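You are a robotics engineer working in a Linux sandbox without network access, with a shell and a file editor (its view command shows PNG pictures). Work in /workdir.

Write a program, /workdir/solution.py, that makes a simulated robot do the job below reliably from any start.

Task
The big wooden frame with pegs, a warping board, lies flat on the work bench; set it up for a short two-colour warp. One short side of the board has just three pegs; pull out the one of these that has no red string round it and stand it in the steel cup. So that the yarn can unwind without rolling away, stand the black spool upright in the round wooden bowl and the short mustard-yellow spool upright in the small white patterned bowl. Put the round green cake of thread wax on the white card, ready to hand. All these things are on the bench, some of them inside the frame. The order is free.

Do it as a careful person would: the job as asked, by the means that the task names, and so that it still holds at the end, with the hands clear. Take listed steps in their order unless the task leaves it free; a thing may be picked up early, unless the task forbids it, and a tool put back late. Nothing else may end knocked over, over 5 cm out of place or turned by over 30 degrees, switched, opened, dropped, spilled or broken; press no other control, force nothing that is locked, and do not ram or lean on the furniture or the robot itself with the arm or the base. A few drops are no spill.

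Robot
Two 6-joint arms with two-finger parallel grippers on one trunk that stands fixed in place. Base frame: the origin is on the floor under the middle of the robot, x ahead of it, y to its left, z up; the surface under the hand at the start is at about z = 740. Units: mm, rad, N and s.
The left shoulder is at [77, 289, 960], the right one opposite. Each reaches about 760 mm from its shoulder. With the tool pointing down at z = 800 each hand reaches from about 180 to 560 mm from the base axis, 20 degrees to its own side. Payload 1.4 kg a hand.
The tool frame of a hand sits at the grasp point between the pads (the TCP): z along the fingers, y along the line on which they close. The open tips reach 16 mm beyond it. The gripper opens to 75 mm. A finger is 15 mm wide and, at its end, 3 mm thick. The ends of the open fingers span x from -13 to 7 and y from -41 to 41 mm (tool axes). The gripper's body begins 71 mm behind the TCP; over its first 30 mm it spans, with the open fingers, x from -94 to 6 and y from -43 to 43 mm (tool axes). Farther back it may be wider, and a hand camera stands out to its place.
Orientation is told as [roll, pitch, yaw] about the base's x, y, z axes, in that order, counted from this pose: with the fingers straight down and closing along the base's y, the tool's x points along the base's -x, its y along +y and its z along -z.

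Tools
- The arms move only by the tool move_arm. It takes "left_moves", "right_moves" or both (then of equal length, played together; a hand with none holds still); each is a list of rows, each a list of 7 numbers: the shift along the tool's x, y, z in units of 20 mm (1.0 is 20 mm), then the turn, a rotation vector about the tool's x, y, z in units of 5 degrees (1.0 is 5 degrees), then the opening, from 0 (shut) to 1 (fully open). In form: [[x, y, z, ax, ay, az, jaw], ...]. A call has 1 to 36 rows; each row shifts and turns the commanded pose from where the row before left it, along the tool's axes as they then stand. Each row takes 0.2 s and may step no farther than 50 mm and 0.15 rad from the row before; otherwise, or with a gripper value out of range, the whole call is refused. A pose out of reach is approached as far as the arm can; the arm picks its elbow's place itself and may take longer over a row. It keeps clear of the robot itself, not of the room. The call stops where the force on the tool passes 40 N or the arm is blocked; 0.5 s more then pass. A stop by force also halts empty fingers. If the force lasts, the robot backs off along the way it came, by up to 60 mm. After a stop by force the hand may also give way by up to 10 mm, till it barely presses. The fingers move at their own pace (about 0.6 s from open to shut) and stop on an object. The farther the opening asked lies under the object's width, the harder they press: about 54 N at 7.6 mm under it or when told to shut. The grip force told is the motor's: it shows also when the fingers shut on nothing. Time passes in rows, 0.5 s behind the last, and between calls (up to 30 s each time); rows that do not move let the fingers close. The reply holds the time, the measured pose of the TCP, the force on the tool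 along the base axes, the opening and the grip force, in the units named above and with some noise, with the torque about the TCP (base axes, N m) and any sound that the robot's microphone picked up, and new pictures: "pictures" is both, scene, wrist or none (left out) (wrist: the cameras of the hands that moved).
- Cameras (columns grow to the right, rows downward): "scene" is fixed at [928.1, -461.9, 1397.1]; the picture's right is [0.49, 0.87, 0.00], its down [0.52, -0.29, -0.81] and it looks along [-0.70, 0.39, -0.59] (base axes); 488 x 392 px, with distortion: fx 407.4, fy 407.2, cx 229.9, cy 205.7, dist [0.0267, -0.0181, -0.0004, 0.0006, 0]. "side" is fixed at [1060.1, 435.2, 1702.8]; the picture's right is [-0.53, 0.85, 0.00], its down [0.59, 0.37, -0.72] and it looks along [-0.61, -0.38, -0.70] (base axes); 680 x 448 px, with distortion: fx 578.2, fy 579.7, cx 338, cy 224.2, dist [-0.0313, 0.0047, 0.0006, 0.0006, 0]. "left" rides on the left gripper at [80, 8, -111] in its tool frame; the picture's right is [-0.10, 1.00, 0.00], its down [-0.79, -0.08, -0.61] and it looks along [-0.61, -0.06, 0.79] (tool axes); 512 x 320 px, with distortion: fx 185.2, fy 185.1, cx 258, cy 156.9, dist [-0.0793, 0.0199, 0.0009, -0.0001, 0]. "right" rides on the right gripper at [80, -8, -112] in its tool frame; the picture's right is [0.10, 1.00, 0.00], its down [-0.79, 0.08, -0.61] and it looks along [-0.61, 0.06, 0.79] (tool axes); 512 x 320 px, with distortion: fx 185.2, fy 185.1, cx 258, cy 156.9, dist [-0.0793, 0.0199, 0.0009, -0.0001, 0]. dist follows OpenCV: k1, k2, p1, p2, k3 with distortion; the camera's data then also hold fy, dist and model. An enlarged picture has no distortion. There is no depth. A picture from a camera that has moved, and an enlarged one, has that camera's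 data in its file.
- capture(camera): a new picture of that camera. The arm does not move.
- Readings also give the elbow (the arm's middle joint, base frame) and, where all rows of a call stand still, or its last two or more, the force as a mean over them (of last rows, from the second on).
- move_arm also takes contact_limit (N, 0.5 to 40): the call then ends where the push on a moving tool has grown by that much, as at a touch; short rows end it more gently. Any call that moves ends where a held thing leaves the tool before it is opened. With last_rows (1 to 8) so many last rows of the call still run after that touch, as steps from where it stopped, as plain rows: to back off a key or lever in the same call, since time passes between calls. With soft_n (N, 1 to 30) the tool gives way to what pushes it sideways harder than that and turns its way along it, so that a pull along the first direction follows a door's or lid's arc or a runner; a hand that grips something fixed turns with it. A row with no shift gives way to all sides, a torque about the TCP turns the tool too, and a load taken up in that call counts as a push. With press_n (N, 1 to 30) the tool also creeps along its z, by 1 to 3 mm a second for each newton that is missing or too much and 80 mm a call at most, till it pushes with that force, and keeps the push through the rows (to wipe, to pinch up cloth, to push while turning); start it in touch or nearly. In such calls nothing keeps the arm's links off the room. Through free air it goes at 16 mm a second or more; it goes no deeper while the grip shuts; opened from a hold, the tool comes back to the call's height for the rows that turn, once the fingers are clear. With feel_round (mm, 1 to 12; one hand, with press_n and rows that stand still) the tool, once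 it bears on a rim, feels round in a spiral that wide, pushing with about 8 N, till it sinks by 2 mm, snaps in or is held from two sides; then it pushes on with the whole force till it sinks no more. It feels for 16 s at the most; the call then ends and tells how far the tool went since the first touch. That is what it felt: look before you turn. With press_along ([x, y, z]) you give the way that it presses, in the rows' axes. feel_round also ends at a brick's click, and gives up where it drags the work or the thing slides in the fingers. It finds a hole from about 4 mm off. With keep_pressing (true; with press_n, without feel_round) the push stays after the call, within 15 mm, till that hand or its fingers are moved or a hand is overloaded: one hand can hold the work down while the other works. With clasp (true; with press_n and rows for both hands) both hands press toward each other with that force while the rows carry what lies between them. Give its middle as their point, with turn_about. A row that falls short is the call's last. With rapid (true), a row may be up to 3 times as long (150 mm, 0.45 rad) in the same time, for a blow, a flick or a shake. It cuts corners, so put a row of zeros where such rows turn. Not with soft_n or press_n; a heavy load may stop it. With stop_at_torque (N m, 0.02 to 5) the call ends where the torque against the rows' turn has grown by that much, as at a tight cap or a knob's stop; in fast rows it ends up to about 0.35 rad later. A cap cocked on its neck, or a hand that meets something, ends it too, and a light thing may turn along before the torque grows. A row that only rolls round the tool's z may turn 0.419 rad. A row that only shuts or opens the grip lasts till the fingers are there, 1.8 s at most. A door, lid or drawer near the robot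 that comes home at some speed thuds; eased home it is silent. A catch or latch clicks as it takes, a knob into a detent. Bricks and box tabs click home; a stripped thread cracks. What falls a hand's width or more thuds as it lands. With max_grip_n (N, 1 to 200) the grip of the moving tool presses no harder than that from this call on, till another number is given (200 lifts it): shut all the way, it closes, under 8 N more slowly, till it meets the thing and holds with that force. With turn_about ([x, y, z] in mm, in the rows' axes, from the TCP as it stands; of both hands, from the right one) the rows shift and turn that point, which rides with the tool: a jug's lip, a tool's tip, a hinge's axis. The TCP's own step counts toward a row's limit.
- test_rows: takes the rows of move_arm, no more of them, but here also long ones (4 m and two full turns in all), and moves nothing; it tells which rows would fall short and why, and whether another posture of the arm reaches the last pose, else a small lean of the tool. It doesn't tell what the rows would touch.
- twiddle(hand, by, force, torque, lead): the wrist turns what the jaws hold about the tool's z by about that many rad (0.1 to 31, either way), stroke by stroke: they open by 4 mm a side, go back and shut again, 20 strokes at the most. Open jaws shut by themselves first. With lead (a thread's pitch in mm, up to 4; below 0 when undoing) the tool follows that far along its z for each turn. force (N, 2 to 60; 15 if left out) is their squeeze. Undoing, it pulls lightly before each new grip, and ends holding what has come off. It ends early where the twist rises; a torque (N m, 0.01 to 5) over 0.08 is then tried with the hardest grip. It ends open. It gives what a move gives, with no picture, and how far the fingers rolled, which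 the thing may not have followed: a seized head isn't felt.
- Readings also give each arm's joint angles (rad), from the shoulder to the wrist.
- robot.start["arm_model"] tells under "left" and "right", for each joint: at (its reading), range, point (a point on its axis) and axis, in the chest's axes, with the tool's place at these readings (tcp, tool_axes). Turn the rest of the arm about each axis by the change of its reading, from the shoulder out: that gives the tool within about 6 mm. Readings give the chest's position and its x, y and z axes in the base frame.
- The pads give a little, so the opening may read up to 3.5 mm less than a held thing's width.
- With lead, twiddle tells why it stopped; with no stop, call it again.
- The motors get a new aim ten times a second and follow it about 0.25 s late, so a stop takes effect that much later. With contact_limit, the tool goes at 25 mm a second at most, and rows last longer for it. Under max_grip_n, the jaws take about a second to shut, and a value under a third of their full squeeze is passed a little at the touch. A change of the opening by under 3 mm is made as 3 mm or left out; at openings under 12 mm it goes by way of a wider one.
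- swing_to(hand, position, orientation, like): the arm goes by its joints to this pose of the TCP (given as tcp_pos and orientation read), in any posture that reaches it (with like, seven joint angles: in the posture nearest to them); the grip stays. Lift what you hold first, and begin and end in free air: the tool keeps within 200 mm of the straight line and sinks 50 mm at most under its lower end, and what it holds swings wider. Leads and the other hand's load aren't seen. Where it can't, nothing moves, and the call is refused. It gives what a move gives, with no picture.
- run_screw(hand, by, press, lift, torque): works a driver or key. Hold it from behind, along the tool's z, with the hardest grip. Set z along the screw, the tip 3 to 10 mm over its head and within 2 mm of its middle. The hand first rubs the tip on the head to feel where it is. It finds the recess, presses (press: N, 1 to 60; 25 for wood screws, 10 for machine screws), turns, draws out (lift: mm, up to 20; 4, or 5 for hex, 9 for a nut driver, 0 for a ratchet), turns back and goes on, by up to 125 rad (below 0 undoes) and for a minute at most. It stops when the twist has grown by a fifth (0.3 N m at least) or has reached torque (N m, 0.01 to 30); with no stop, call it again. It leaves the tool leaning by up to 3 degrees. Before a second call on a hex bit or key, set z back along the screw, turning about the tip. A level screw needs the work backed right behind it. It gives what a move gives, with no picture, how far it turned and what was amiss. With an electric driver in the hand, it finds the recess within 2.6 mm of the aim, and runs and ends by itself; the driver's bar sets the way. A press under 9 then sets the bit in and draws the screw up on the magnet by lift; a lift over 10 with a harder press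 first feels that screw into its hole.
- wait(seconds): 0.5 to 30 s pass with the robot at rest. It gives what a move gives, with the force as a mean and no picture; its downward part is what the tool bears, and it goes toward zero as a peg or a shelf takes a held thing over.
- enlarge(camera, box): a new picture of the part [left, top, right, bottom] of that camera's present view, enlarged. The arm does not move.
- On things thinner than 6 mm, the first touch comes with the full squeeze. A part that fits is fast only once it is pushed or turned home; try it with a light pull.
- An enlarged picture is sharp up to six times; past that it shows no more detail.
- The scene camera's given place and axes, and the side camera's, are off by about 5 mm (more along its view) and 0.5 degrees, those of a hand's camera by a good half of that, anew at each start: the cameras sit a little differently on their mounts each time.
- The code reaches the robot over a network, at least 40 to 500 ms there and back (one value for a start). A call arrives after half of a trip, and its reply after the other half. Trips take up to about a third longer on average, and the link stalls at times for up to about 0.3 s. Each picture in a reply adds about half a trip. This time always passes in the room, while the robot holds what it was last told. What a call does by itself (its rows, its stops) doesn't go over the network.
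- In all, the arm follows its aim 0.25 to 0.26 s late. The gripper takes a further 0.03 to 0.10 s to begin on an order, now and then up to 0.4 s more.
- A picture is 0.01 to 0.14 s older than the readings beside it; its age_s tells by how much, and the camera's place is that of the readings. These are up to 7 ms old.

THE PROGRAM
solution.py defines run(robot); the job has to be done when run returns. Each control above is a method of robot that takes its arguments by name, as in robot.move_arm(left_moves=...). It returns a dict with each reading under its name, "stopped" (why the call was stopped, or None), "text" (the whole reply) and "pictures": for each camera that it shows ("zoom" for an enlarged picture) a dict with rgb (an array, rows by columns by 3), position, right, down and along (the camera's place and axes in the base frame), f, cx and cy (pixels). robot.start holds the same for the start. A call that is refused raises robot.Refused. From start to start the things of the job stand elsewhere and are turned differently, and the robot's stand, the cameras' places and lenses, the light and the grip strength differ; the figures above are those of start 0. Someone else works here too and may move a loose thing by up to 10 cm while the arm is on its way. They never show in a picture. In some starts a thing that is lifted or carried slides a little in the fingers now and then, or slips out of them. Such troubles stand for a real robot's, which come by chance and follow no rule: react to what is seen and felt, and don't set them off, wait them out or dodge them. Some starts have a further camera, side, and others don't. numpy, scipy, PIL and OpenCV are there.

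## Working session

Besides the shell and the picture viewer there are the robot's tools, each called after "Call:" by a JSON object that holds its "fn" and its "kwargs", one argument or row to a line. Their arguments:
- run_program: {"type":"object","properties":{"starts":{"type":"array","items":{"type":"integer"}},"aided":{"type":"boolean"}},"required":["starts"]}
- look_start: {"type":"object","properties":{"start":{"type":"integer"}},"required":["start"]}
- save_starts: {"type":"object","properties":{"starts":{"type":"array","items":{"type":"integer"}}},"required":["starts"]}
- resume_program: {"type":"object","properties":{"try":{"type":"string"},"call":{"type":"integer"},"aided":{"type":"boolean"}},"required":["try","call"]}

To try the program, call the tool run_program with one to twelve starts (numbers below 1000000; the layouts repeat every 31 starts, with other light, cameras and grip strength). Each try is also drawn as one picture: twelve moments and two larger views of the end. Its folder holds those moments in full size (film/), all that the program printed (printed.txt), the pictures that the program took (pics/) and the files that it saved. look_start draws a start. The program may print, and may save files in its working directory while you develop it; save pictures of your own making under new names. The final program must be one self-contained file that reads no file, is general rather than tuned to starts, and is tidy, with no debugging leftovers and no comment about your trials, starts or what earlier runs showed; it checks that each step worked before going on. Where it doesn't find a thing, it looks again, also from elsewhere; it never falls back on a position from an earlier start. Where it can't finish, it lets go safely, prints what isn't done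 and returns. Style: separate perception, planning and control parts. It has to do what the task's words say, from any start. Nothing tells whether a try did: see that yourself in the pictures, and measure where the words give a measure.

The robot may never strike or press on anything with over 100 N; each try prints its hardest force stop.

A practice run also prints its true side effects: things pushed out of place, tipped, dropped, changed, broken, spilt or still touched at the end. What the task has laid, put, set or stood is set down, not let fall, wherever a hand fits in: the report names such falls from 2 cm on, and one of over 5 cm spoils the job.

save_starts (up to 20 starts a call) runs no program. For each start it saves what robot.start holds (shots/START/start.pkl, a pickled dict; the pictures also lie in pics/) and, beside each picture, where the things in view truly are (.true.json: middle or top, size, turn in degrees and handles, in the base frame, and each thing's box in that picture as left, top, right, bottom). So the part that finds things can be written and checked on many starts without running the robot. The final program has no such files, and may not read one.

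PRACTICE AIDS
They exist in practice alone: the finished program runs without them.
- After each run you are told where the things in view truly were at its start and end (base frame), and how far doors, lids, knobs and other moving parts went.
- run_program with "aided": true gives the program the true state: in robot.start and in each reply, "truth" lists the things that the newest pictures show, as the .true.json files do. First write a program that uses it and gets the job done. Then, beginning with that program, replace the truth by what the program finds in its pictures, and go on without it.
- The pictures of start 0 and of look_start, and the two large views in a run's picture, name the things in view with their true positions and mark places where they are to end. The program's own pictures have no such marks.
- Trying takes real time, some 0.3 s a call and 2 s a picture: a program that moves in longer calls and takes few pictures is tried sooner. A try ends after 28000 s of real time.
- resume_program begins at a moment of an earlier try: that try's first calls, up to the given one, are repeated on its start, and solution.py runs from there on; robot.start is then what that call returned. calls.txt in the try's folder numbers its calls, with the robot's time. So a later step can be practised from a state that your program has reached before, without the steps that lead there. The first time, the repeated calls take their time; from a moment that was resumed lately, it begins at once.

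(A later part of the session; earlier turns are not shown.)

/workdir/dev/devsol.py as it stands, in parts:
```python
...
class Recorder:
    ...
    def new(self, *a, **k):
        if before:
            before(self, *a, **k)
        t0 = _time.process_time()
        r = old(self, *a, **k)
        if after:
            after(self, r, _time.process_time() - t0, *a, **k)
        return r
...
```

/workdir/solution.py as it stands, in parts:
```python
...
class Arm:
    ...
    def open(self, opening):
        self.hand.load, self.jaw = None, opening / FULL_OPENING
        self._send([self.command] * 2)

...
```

Call:
{"fn": "run_program", "kwargs": {
  "starts": [3036,3037,3038,3039,3040,3041,3042]
}}

```text
start 3036: the program ran to its end; ended at 227 s after 176 calls; force stops 0; side effects: none; picture: runs/041_start3036/film.png
truly, at the start (base frame, mm): idle peg middle [430.0, -144.0, 863.0], turned -90.0 degrees; steel cup top [410.0, 100.0, 744.0], turned -90.0 degrees; yarn spool middle [420.0, 260.0, 797.0], turned -90.0 degrees; wooden bowl top [550.0, 190.0, 747.0], turned -90.0 degrees; yarn spool middle [351.0, -258.0, 779.0], turned -164.0 degrees; patterned bowl top [370.0, -351.0, 744.0], turned 89.0 degrees; wax cake middle [470.0, 0.0, 748.0], turned -90.0 degrees; warp card middle [560.0, 70.0, 740.0], turned -86.0 degrees; steel cup middle [410.0, 100.0, 798.0], turned -90.0 degrees; patterned bowl middle [370.0, -351.0, 768.0], turned 89.0 degrees; wooden bowl middle [550.0, 190.0, 770.0], turned -90.0 degrees; warping board middle [565.0, 295.0, 776.0], turned -90.0 degrees; spare peg middle [615.0, 293.0, 753.0], turned -90.0 degrees; zero key middle [612.0, -501.0, 775.0], slid to -0.0 (shut 0.0, open 4.0); end counter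 middle [600.0, -520.0, 757.0], turned -90.0 degrees; count key middle [612.0, -535.0, 775.0], slid to -0.0 (shut 0.0, open 4.0)
truly, at the end (base frame, mm): idle peg middle [413.0, 99.0, 832.0], turned -67.0 degrees; steel cup top [410.0, 100.0, 744.0], turned -90.0 degrees; yarn spool middle [555.0, 188.0, 803.0], turned -97.0 degrees; wooden bowl top [550.0, 190.0, 747.0], turned -90.0 degrees; yarn spool middle [369.0, -349.0, 782.0], turned -133.0 degrees; patterned bowl top [370.0, -351.0, 744.0], turned 89.0 degrees; wax cake middle [563.0, 67.0, 749.0], turned -112.0 degrees; warp card middle [560.0, 70.0, 740.0], turned -86.0 degrees; patterned bowl middle [370.0, -351.0, 768.0], turned 89.0 degrees; start ring middle [528.0, 437.0, 743.0], turned -90.0 degrees; idle peg middle [362.0, 743.0, 840.0], turned -90.0 degrees; warping board middle [564.0, 295.0, 776.0], turned -90.0 degrees; steel cup middle [410.0, 100.0, 798.0], turned -90.0 degrees; idle peg middle [431.0, 743.0, 841.0], turned -90.0 degrees; zero key middle [612.0, -501.0, 775.0], slid to -0.0 (shut 0.0, open 4.0); wooden bowl middle [550.0, 190.0, 770.0], turned -90.0 degrees
truly, parts that move: zero key slides from 0 (shut) to 4 (open) mm: -0 at the start, -0 to -0 on the way, -0 at the end; count key slides from 0 (shut) to 4 (open) mm: -0 at the start, -0 to -0 on the way, -0 at the end; tool drawer slides from 0 (shut) to 300 (open) mm: 0 at the start, 0 to 0 on the way, 0 at the end

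start 3037: the program ran to its end; ended at 256 s after 179 calls; force stops 0; side effects: none; picture: runs/041_start3037/film.png
truly, at the start (base frame, mm): idle peg middle [430.0, -94.0, 863.0], turned -90.0 degrees; steel cup top [410.0, 150.0, 744.0], turned -90.0 degrees; yarn spool middle [420.0, 310.0, 797.0], turned -90.0 degrees; wooden bowl top [550.0, 240.0, 747.0], turned -90.0 degrees; yarn spool middle [332.0, -251.0, 779.0], turned -117.0 degrees; wax cake middle [470.0, 50.0, 748.0], turned -90.0 degrees; warp card middle [560.0, 120.0, 740.0], turned -86.0 degrees; steel cup middle [410.0, 150.0, 798.0], turned -90.0 degrees; wooden bowl middle [550.0, 240.0, 770.0], turned -90.0 degrees; patterned bowl middle [445.0, -202.0, 768.0], turned -91.0 degrees; warping board middle [565.0, 345.0, 776.0], turned -90.0 degrees; zero key middle [612.0, -451.0, 775.0], slid to -0.0 (shut 0.0, open 4.0); count key middle [612.0, -485.0, 775.0], slid to -0.0 (shut 0.0, open 4.0); end counter middle [600.0, -470.0, 757.0], turned -90.0 degrees; old warp slip middle [565.0, -25.0, 740.0], its own corners [[533.0, 41.0, 740.0], [522.0, -85.0, 740.0], [597.0, -92.0, 740.0], [608.0, 35.0, 740.0]], 100% lying open; end peg middle [637.0, -95.0, 866.0], turned -90.0 degrees
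truly, at the end (base frame, mm): idle peg middle [411.0, 148.0, 832.0], turned -68.0 degrees; steel cup top [410.0, 150.0, 744.0], turned -90.0 degrees; yarn spool middle [552.0, 236.0, 803.0], turned -98.0 degrees; wooden bowl top [550.0, 240.0, 747.0], turned -90.0 degrees; yarn spool middle [444.0, -200.0, 782.0], turned -132.0 degrees; wax cake middle [561.0, 118.0, 749.0], turned -112.0 degrees; warp card middle [559.0, 120.0, 740.0], turned -86.0 degrees; steel cup middle [410.0, 150.0, 798.0], turned -90.0 degrees; patterned bowl middle [445.0, -202.0, 768.0], turned -91.0 degrees; start ring middle [528.0, 487.0, 743.0], turned -90.0 degrees; warping board middle [565.0, 345.0, 776.0], turned -90.0 degrees; wooden bowl middle [550.0, 240.0, 770.0], turned -90.0 degrees; zero key middle [612.0, -451.0, 775.0], slid to -0.0 (shut 0.0, open 4.0); end counter middle [600.0, -470.0, 757.0], turned -90.0 degrees; count key middle [612.0, -485.0, 775.0], slid to -0.0 (shut 0.0, open 4.0); spare peg middle [615.0, 403.0, 753.0], turned -90.0 degrees
truly, parts that move: zero key slides from 0 (shut) to 4 (open) mm: -0 at the start, -0 to -0 on the way, -0 at the end; count key slides from 0 (shut) to 4 (open) mm: -0 at the start, -0 to -0 on the way, -0 at the end; tool drawer slides from 0 (shut) to 300 (open) mm: 0 at the start, 0 to 0 on the way, 0 at the end

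start 3038: the program ran to its end; ended at 271 s after 201 calls; force stops 0; side effects: none; picture: runs/041_start3038/film.png
truly, at the start (base frame, mm): idle peg middle [380.0, -144.0, 863.0], turned -90.0 degrees; steel cup top [360.0, 100.0, 744.0], turned -90.0 degrees; yarn spool middle [370.0, 260.0, 797.0], turned -90.0 degrees; wooden bowl top [500.0, 190.0, 747.0], turned -90.0 degrees; yarn spool middle [252.0, -371.0, 779.0], turned 102.0 degrees; patterned bowl top [389.0, -298.0, 744.0], turned 145.0 degrees; wax cake middle [420.0, 0.0, 748.0], turned -90.0 degrees; warp card middle [510.0, 70.0, 740.0], turned -86.0 degrees; steel cup middle [360.0, 100.0, 798.0], turned -90.0 degrees; wooden bowl middle [500.0, 190.0, 770.0], turned -90.0 degrees; patterned bowl middle [389.0, -298.0, 768.0], turned 145.0 degrees; old warp slip middle [515.0, -75.0, 740.0], its own corners [[483.0, -9.0, 740.0], [472.0, -135.0, 740.0], [547.0, -142.0, 740.0], [558.0, -15.0, 740.0]], 100% lying open; warping board middle [515.0, 295.0, 776.0], turned -90.0 degrees; zero key middle [562.0, -501.0, 775.0], slid to -0.0 (shut 0.0, open 4.0); count key middle [562.0, -535.0, 775.0], slid to -0.0 (shut 0.0, open 4.0); end counter middle [550.0, -520.0, 757.0], turned -90.0 degrees
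truly, at the end (base frame, mm): idle peg middle [365.0, 95.0, 832.0], turned -74.0 degrees; steel cup top [360.0, 100.0, 744.0], turned -90.0 degrees; yarn spool middle [502.0, 187.0, 803.0], turned -97.0 degrees; wooden bowl top [500.0, 190.0, 747.0], turned -90.0 degrees; yarn spool middle [389.0, -297.0, 782.0], turned -168.0 degrees; patterned bowl top [389.0, -298.0, 744.0], turned 145.0 degrees; wax cake middle [510.0, 69.0, 749.0], turned -120.0 degrees; warp card middle [511.0, 70.0, 740.0], turned -86.0 degrees; patterned bowl middle [389.0, -298.0, 768.0], turned 145.0 degrees; start ring middle [478.0, 437.0, 743.0], turned -90.0 degrees; warping board middle [515.0, 295.0, 776.0], turned -90.0 degrees; steel cup middle [360.0, 100.0, 798.0], turned -90.0 degrees; idle peg middle [312.0, 743.0, 840.0], turned -90.0 degrees; zero key middle [562.0, -501.0, 775.0], slid to -0.0 (shut 0.0, open 4.0); end counter middle [550.0, -520.0, 757.0], turned -90.0 degrees; wooden bowl middle [500.0, 190.0, 770.0], turned -90.0 degrees
truly, parts that move: zero key slides from 0 (shut) to 4 (open) mm: -0 at the start, -0 to -0 on the way, -0 at the end; count key slides from 0 (shut) to 4 (open) mm: -0 at the start, -0 to -0 on the way, -0 at the end; shuttle drawer slides from 0 (shut) to 300 (open) mm: 0 at the start, 0 to 0 on the way, 0 at the end; tool drawer slides from 0 (shut) to 300 (open) mm: 0 at the start, 0 to 0 on the way, 0 at the end

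start 3039: the program ran to its end; ended at 246 s after 182 calls; force stops 0; side effects: none; picture: runs/041_start3039/film.png
truly, at the start (base frame, mm): idle peg middle [430.0, -144.0, 863.0], turned -90.0 degrees; steel cup top [410.0, 100.0, 744.0], turned -90.0 degrees; yarn spool middle [420.0, 260.0, 797.0], turned -90.0 degrees; wooden bowl top [550.0, 190.0, 747.0], turned -90.0 degrees; yarn spool middle [358.0, -245.0, 779.0], turned 26.0 degrees; patterned bowl top [372.0, -353.0, 744.0], turned -110.0 degrees; wax cake middle [470.0, 0.0, 748.0], turned -90.0 degrees; warp card middle [560.0, 70.0, 740.0], turned -86.0 degrees; patterned bowl middle [372.0, -353.0, 768.0], turned -110.0 degrees; steel cup middle [410.0, 100.0, 798.0], turned -90.0 degrees; wooden bowl middle [550.0, 190.0, 770.0], turned -90.0 degrees; zero key middle [612.0, -501.0, 775.0], slid to -0.0 (shut 0.0, open 4.0); end counter middle [600.0, -520.0, 757.0], turned -90.0 degrees; count key middle [612.0, -535.0, 775.0], slid to -0.0 (shut 0.0, open 4.0); warping board middle [565.0, 295.0, 776.0], turned -90.0 degrees; old warp slip middle [565.0, -75.0, 740.0], its own corners [[533.0, -9.0, 740.0], [522.0, -135.0, 740.0], [597.0, -142.0, 740.0], [608.0, -15.0, 740.0]], 100% lying open
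truly, at the end (base frame, mm): idle peg middle [414.0, 98.0, 832.0], turned -66.0 degrees; steel cup top [410.0, 100.0, 744.0], turned -90.0 degrees; yarn spool middle [553.0, 187.0, 803.0], turned -97.0 degrees; wooden bowl top [550.0, 190.0, 747.0], turned -90.0 degrees; yarn spool middle [372.0, -352.0, 782.0], turned -27.0 degrees; patterned bowl top [372.0, -353.0, 744.0], turned -110.0 degrees; wax cake middle [562.0, 68.0, 749.0], turned -120.0 degrees; warp card middle [560.0, 70.0, 740.0], turned -86.0 degrees; patterned bowl middle [372.0, -353.0, 768.0], turned -110.0 degrees; start ring middle [528.0, 437.0, 743.0], turned -90.0 degrees; warping board middle [564.0, 295.0, 776.0], turned -90.0 degrees; steel cup middle [410.0, 100.0, 798.0], turned -90.0 degrees; wooden bowl middle [550.0, 190.0, 770.0], turned -90.0 degrees; zero key middle [612.0, -501.0, 775.0], slid to -0.0 (shut 0.0, open 4.0); end counter middle [600.0, -520.0, 757.0], turned -90.0 degrees; spare peg middle [615.0, 353.0, 753.0], turned -90.0 degrees
truly, parts that move: zero key slides from 0 (shut) to 4 (open) mm: -0 at the start, -0 to -0 on the way, -0 at the end; count key slides from 0 (shut) to 4 (open) mm: -0 at the start, -0 to -0 on the way, -0 at the end; tool drawer slides from 0 (shut) to 300 (open) mm: 0 at the start, 0 to 0 on the way, 0 at the end

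start 3040: the program ran to its end; ended at 343 s after 233 calls; force stops 0; side effects: none; picture: runs/041_start3040/film.png
truly, at the start (base frame, mm): idle peg middle [430.0, -144.0, 863.0], turned -90.0 degrees; steel cup top [410.0, 100.0, 744.0], turned -90.0 degrees; yarn spool middle [420.0, 260.0, 797.0], turned -90.0 degrees; wooden bowl top [550.0, 190.0, 747.0], turned -90.0 degrees; yarn spool middle [283.0, -323.0, 779.0], turned 94.0 degrees; patterned bowl top [461.0, -311.0, 744.0], turned -173.0 degrees; wax cake middle [470.0, 0.0, 748.0], turned -90.0 degrees; warp card middle [560.0, 70.0, 740.0], turned -86.0 degrees; steel cup middle [410.0, 100.0, 798.0], turned -90.0 degrees; patterned bowl middle [461.0, -311.0, 768.0], turned -173.0 degrees; wooden bowl middle [550.0, 190.0, 770.0], turned -90.0 degrees; zero key middle [612.0, -501.0, 775.0], slid to -0.0 (shut 0.0, open 4.0); end counter middle [600.0, -520.0, 757.0], turned -90.0 degrees; count key middle [612.0, -535.0, 775.0], slid to -0.0 (shut 0.0, open 4.0); old warp slip middle [565.0, -75.0, 740.0], its own corners [[533.0, -9.0, 740.0], [522.0, -135.0, 740.0], [597.0, -142.0, 740.0], [608.0, -15.0, 740.0]], 100% lying open
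truly, at the end (base frame, mm): idle peg middle [415.0, 97.0, 832.0], turned -67.0 degrees; steel cup top [410.0, 100.0, 744.0], turned -90.0 degrees; yarn spool middle [551.0, 187.0, 803.0], turned -98.0 degrees; wooden bowl top [550.0, 190.0, 747.0], turned -90.0 degrees; yarn spool middle [462.0, -312.0, 782.0], turned 26.0 degrees; patterned bowl top [461.0, -311.0, 744.0], turned -173.0 degrees; wax cake middle [560.0, 68.0, 749.0], turned -121.0 degrees; warp card middle [556.0, 69.0, 740.0], turned -86.0 degrees; patterned bowl middle [461.0, -311.0, 768.0], turned -173.0 degrees; start ring middle [528.0, 437.0, 743.0], turned -90.0 degrees; steel cup middle [410.0, 100.0, 798.0], turned -90.0 degrees; warping board middle [564.0, 295.0, 776.0], turned -90.0 degrees; wooden bowl middle [550.0, 190.0, 770.0], turned -90.0 degrees; zero key middle [612.0, -501.0, 775.0], slid to -0.0 (shut 0.0, open 4.0); end counter middle [600.0, -520.0, 757.0], turned -90.0 degrees; spare peg middle [615.0, 353.0, 753.0], turned -90.0 degrees
truly, parts that move: zero key slides from 0 (shut) to 4 (open) mm: -0 at the start, -0 to -0 on the way, -0 at the end; count key slides from 0 (shut) to 4 (open) mm: -0 at the start, -0 to -0 on the way, -0 at the end; tool drawer slides from 0 (shut) to 300 (open) mm: 0 at the start, 0 to 0 on the way, 0 at the end; shuttle drawer slides from 0 (shut) to 300 (open) mm: 0 at the start, 0 to 0 on the way, 0 at the end
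Setback: the wax is not where it was.
Setback: the card calls for a new grasp.

start 3041: the program ran to its end; ended at 254 s after 176 calls; force stops 0; side effects: none; picture: runs/041_start3041/film.png
truly, at the start (base frame, mm): idle peg middle [430.0, -144.0, 863.0], turned -90.0 degrees; steel cup top [410.0, 100.0, 744.0], turned -90.0 degrees; yarn spool middle [420.0, 260.0, 797.0], turned -90.0 degrees; wooden bowl top [550.0, 190.0, 747.0], turned -90.0 degrees; yarn spool middle [318.0, -292.0, 779.0], turned 2.0 degrees; patterned bowl top [425.0, -344.0, 744.0], turned 0.0 degrees; wax cake middle [470.0, 0.0, 748.0], turned -90.0 degrees; warp card middle [560.0, 70.0, 740.0], turned -86.0 degrees; steel cup middle [410.0, 100.0, 798.0], turned -90.0 degrees; patterned bowl middle [425.0, -344.0, 768.0], turned 0.0 degrees; wooden bowl middle [550.0, 190.0, 770.0], turned -90.0 degrees; zero key middle [612.0, -501.0, 775.0], slid to -0.0 (shut 0.0, open 4.0); end counter middle [600.0, -520.0, 757.0], turned -90.0 degrees; count key middle [612.0, -535.0, 775.0], slid to -0.0 (shut 0.0, open 4.0); warping board middle [565.0, 295.0, 776.0], turned -90.0 degrees
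truly, at the end (base frame, mm): idle peg middle [412.0, 101.0, 832.0], turned -60.0 degrees; steel cup top [410.0, 100.0, 744.0], turned -90.0 degrees; yarn spool middle [552.0, 186.0, 803.0], turned -98.0 degrees; wooden bowl top [550.0, 190.0, 747.0], turned -90.0 degrees; yarn spool middle [427.0, -344.0, 782.0], turned -58.0 degrees; patterned bowl top [425.0, -344.0, 744.0], turned 0.0 degrees; wax cake middle [562.0, 68.0, 749.0], turned -112.0 degrees; warp card middle [560.0, 70.0, 740.0], turned -86.0 degrees; patterned bowl middle [425.0, -344.0, 768.0], turned 0.0 degrees; start ring middle [528.0, 437.0, 743.0], turned -90.0 degrees; steel cup middle [410.0, 100.0, 798.0], turned -90.0 degrees; warping board middle [564.0, 295.0, 776.0], turned -90.0 degrees; wooden bowl middle [550.0, 190.0, 770.0], turned -90.0 degrees; zero key middle [612.0, -501.0, 775.0], slid to -0.0 (shut 0.0, open 4.0); end counter middle [600.0, -520.0, 757.0], turned -90.0 degrees; spare peg middle [615.0, 353.0, 753.0], turned -90.0 degrees
truly, parts that move: zero key slides from 0 (shut) to 4 (open) mm: -0 at the start, -0 to -0 on the way, -0 at the end; count key slides from 0 (shut) to 4 (open) mm: -0 at the start, -0 to -0 on the way, -0 at the end; tool drawer slides from 0 (shut) to 300 (open) mm: 0 at the start, 0 to 0 on the way, 0 at the end

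start 3042: the program ran to its end; ended at 253 s after 173 calls; force stops 0; side effects: none; picture: runs/041_start3042/film.png
truly, at the start (base frame, mm): idle peg middle [430.0, -144.0, 863.0], turned -90.0 degrees; steel cup top [410.0, 100.0, 744.0], turned -90.0 degrees; yarn spool middle [420.0, 260.0, 797.0], turned -90.0 degrees; wooden bowl top [550.0, 190.0, 747.0], turned -90.0 degrees; yarn spool middle [319.0, -303.0, 779.0], turned -91.0 degrees; patterned bowl top [428.0, -340.0, 744.0], turned 86.0 degrees; wax cake middle [470.0, 0.0, 748.0], turned -90.0 degrees; warp card middle [560.0, 70.0, 740.0], turned -86.0 degrees; steel cup middle [410.0, 100.0, 798.0], turned -90.0 degrees; wooden bowl middle [550.0, 190.0, 770.0], turned -90.0 degrees; patterned bowl middle [428.0, -340.0, 768.0], turned 86.0 degrees; warping board middle [565.0, 295.0, 776.0], turned -90.0 degrees; end peg middle [637.0, -145.0, 866.0], turned -90.0 degrees; old warp slip middle [565.0, -75.0, 740.0], its own corners [[533.0, -9.0, 740.0], [522.0, -135.0, 740.0], [597.0, -142.0, 740.0], [608.0, -15.0, 740.0]], 100% lying open; spare peg middle [615.0, 293.0, 753.0], turned -90.0 degrees; pencil middle [600.0, -165.0, 744.0], turned -2.0 degrees
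truly, at the end (base frame, mm): idle peg middle [415.0, 100.0, 832.0], turned -67.0 degrees; steel cup top [410.0, 100.0, 744.0], turned -90.0 degrees; yarn spool middle [553.0, 187.0, 803.0], turned -98.0 degrees; wooden bowl top [550.0, 190.0, 747.0], turned -90.0 degrees; yarn spool middle [426.0, -339.0, 782.0], turned -62.0 degrees; patterned bowl top [428.0, -340.0, 744.0], turned 86.0 degrees; wax cake middle [564.0, 69.0, 749.0], turned -112.0 degrees; warp card middle [562.0, 72.0, 740.0], turned -86.0 degrees; patterned bowl middle [428.0, -340.0, 768.0], turned 86.0 degrees; start ring middle [528.0, 437.0, 743.0], turned -90.0 degrees; idle peg middle [362.0, 743.0, 840.0], turned -90.0 degrees; warping board middle [564.0, 295.0, 776.0], turned -90.0 degrees; steel cup middle [410.0, 100.0, 798.0], turned -90.0 degrees; idle peg middle [431.0, 743.0, 841.0], turned -90.0 degrees; wooden bowl middle [550.0, 190.0, 770.0], turned -90.0 degrees; end counter middle [600.0, -520.0, 757.0], turned -90.0 degrees
truly, parts that move: tool drawer slides from 0 (shut) to 300 (open) mm: 0 at the start, 0 to 0 on the way, 0 at the end; shuttle drawer slides from 0 (shut) to 300 (open) mm: 0 at the start, 0 to 0 on the way, 0 at the end; zero key slides from 0 (shut) to 4 (open) mm: -0 at the start, -0 to -0 on the way, -0 at the end; count key slides from 0 (shut) to 4 (open) mm: -0 at the start, -0 to -0 on the way, -0 at the end
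```

```bash
cd /workdir && python3 -c "
from PIL import Image
import glob
fs=['019_left','023_left','031_left','039_left']
ims=[Image.open(f'runs/040_start3026/pics/{f}.png').convert('RGB') for f in fs]
W,H=ims[0].size
o=Image.new('RGB',(2*W,2*H))
for i,m in enumerate(ims): o.paste(m,((i%2)*W,(i//2)*H))
o.save('/tmp/slip3026.png')
ims=[Image.open(f'runs/041_start{s}/film.png').convert('RGB').crop((60,600,580,1000)) for s in range(3036,3043)]
o=Image.new('RGB',(520*3,400*3))
for i,m in enumerate(ims): o.paste(m,((i%3)*520,(i//3)*400))
o.save('/tmp/ends041.png')
"; sed -n 1465,1490p solution.py
```

```text
    def _send(self, commands, **options):
        """Plays one row for each of the commanded poses."""
        for first in range(0, len(commands), 36):
            poses = [self.command, *commands[first:first + 36]]
            steps = [twist_between(np.eye(4), inverse(a) @ b) for a, b in zip(poses, poses[1:])]
            rows = [[*(step[3:] / 20).tolist(), *(np.degrees(step[:3]) / 5).tolist(), self.jaw] for step in steps]
            try:
                reply = self.robot.move_arm(**{self.hand.side + "_moves": rows}, pictures="none", **options)
            except self.robot.Refused as refusal:
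                raise Setback(f"a move was refused: {refusal}") from refusal
            for hand in self.world.hands.values():
                hand.read(reply)
            cut_short = reply["stopped"] or "out of reach" in reply["text"] or "would meet" in reply["text"]
            self.command = self.hand.reading if cut_short else poses[-1]
            if self.hand.load and not self.hand.grips(self.hand.load):
                self.world.lose_load(self.hand)
                raise Setback("it slipped out of the fingers")
            if cut_short:
                self.hand.snags.append(self.hand.pose)
                raise Setback(reply["stopped"] or "a pose was out of reach")

    def _glide(self, commands, speed):
        """Moves the commanded pose through these poses, easing in and out, at up to speed mm a row."""
        corners = [self.command, *commands]
        twists = np.array([twist_between(a, b) for a, b in zip(corners, corners[1:])])
        marks = np.cumsum([0, *(1e-6 + np.maximum(length(twists[:, 3:]) / speed, length(twists[:, :3]) / 0.11))])
```

View /tmp/slip3026.png

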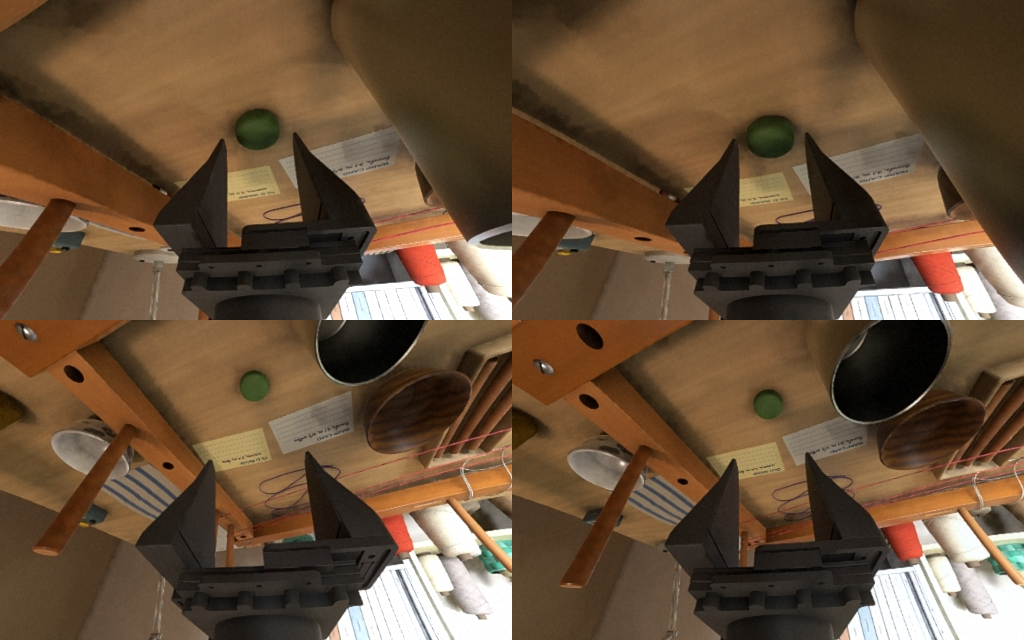

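View /tmp/ends041.png

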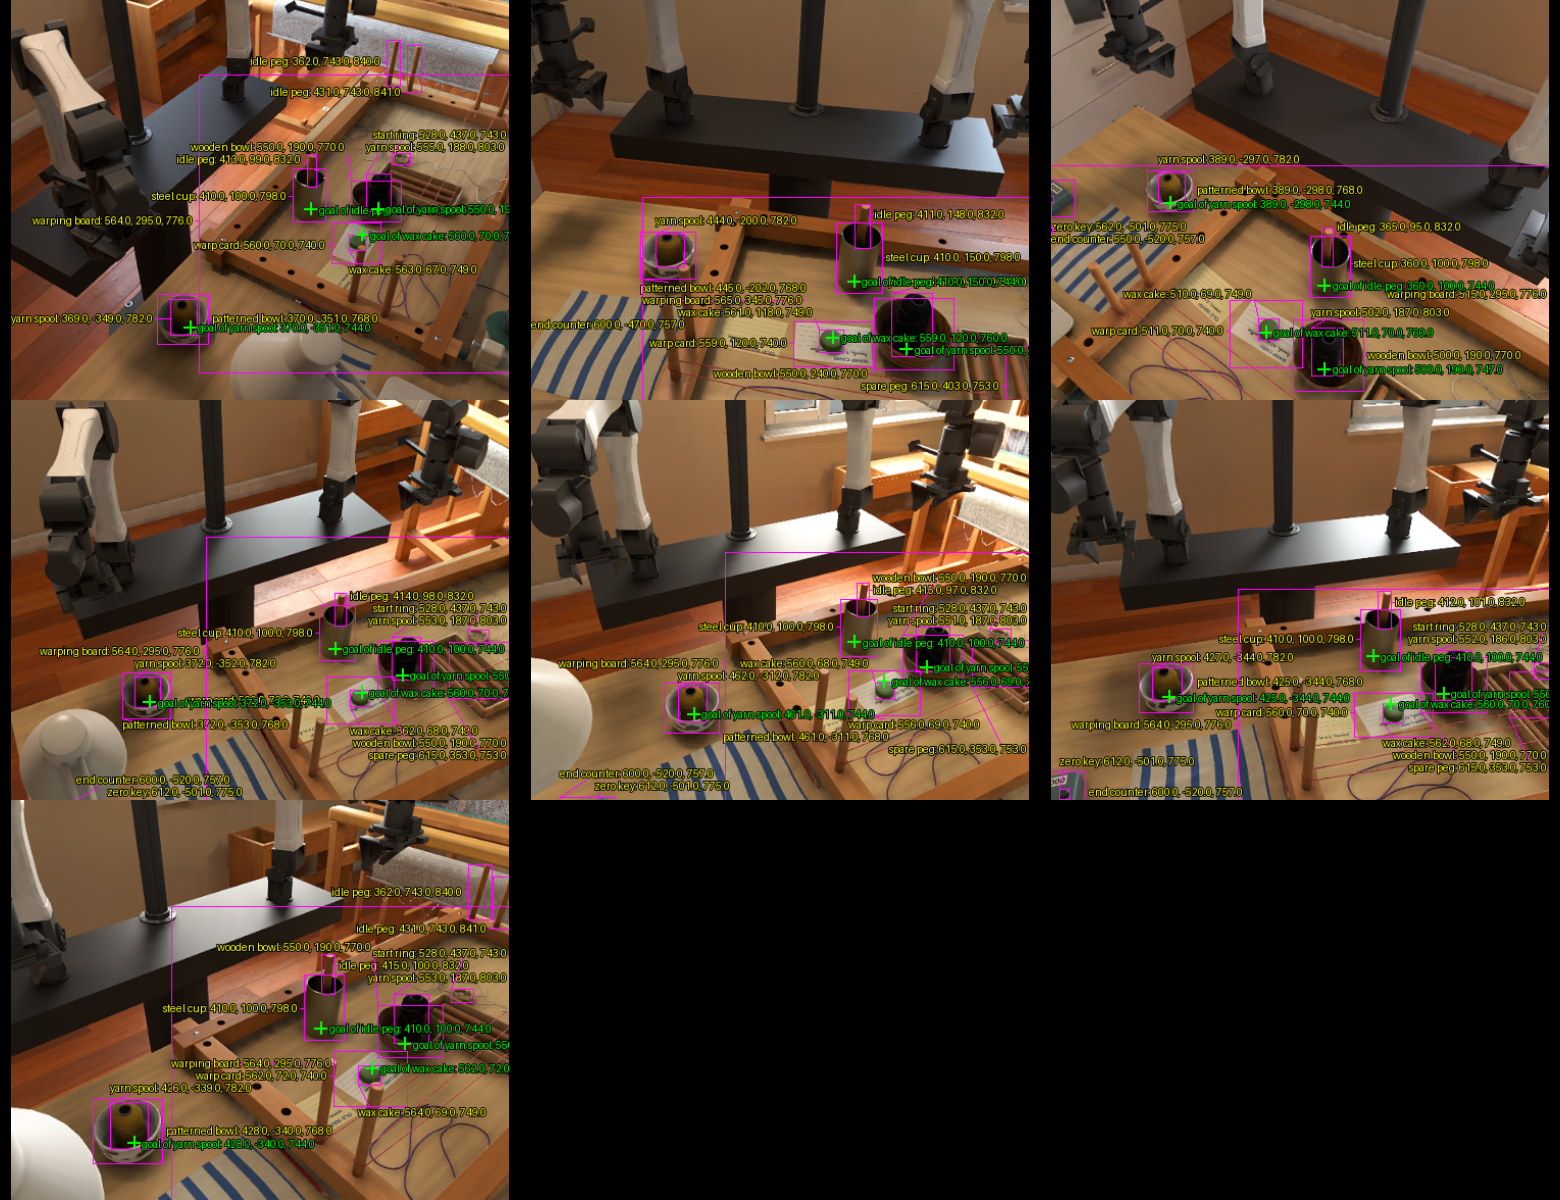

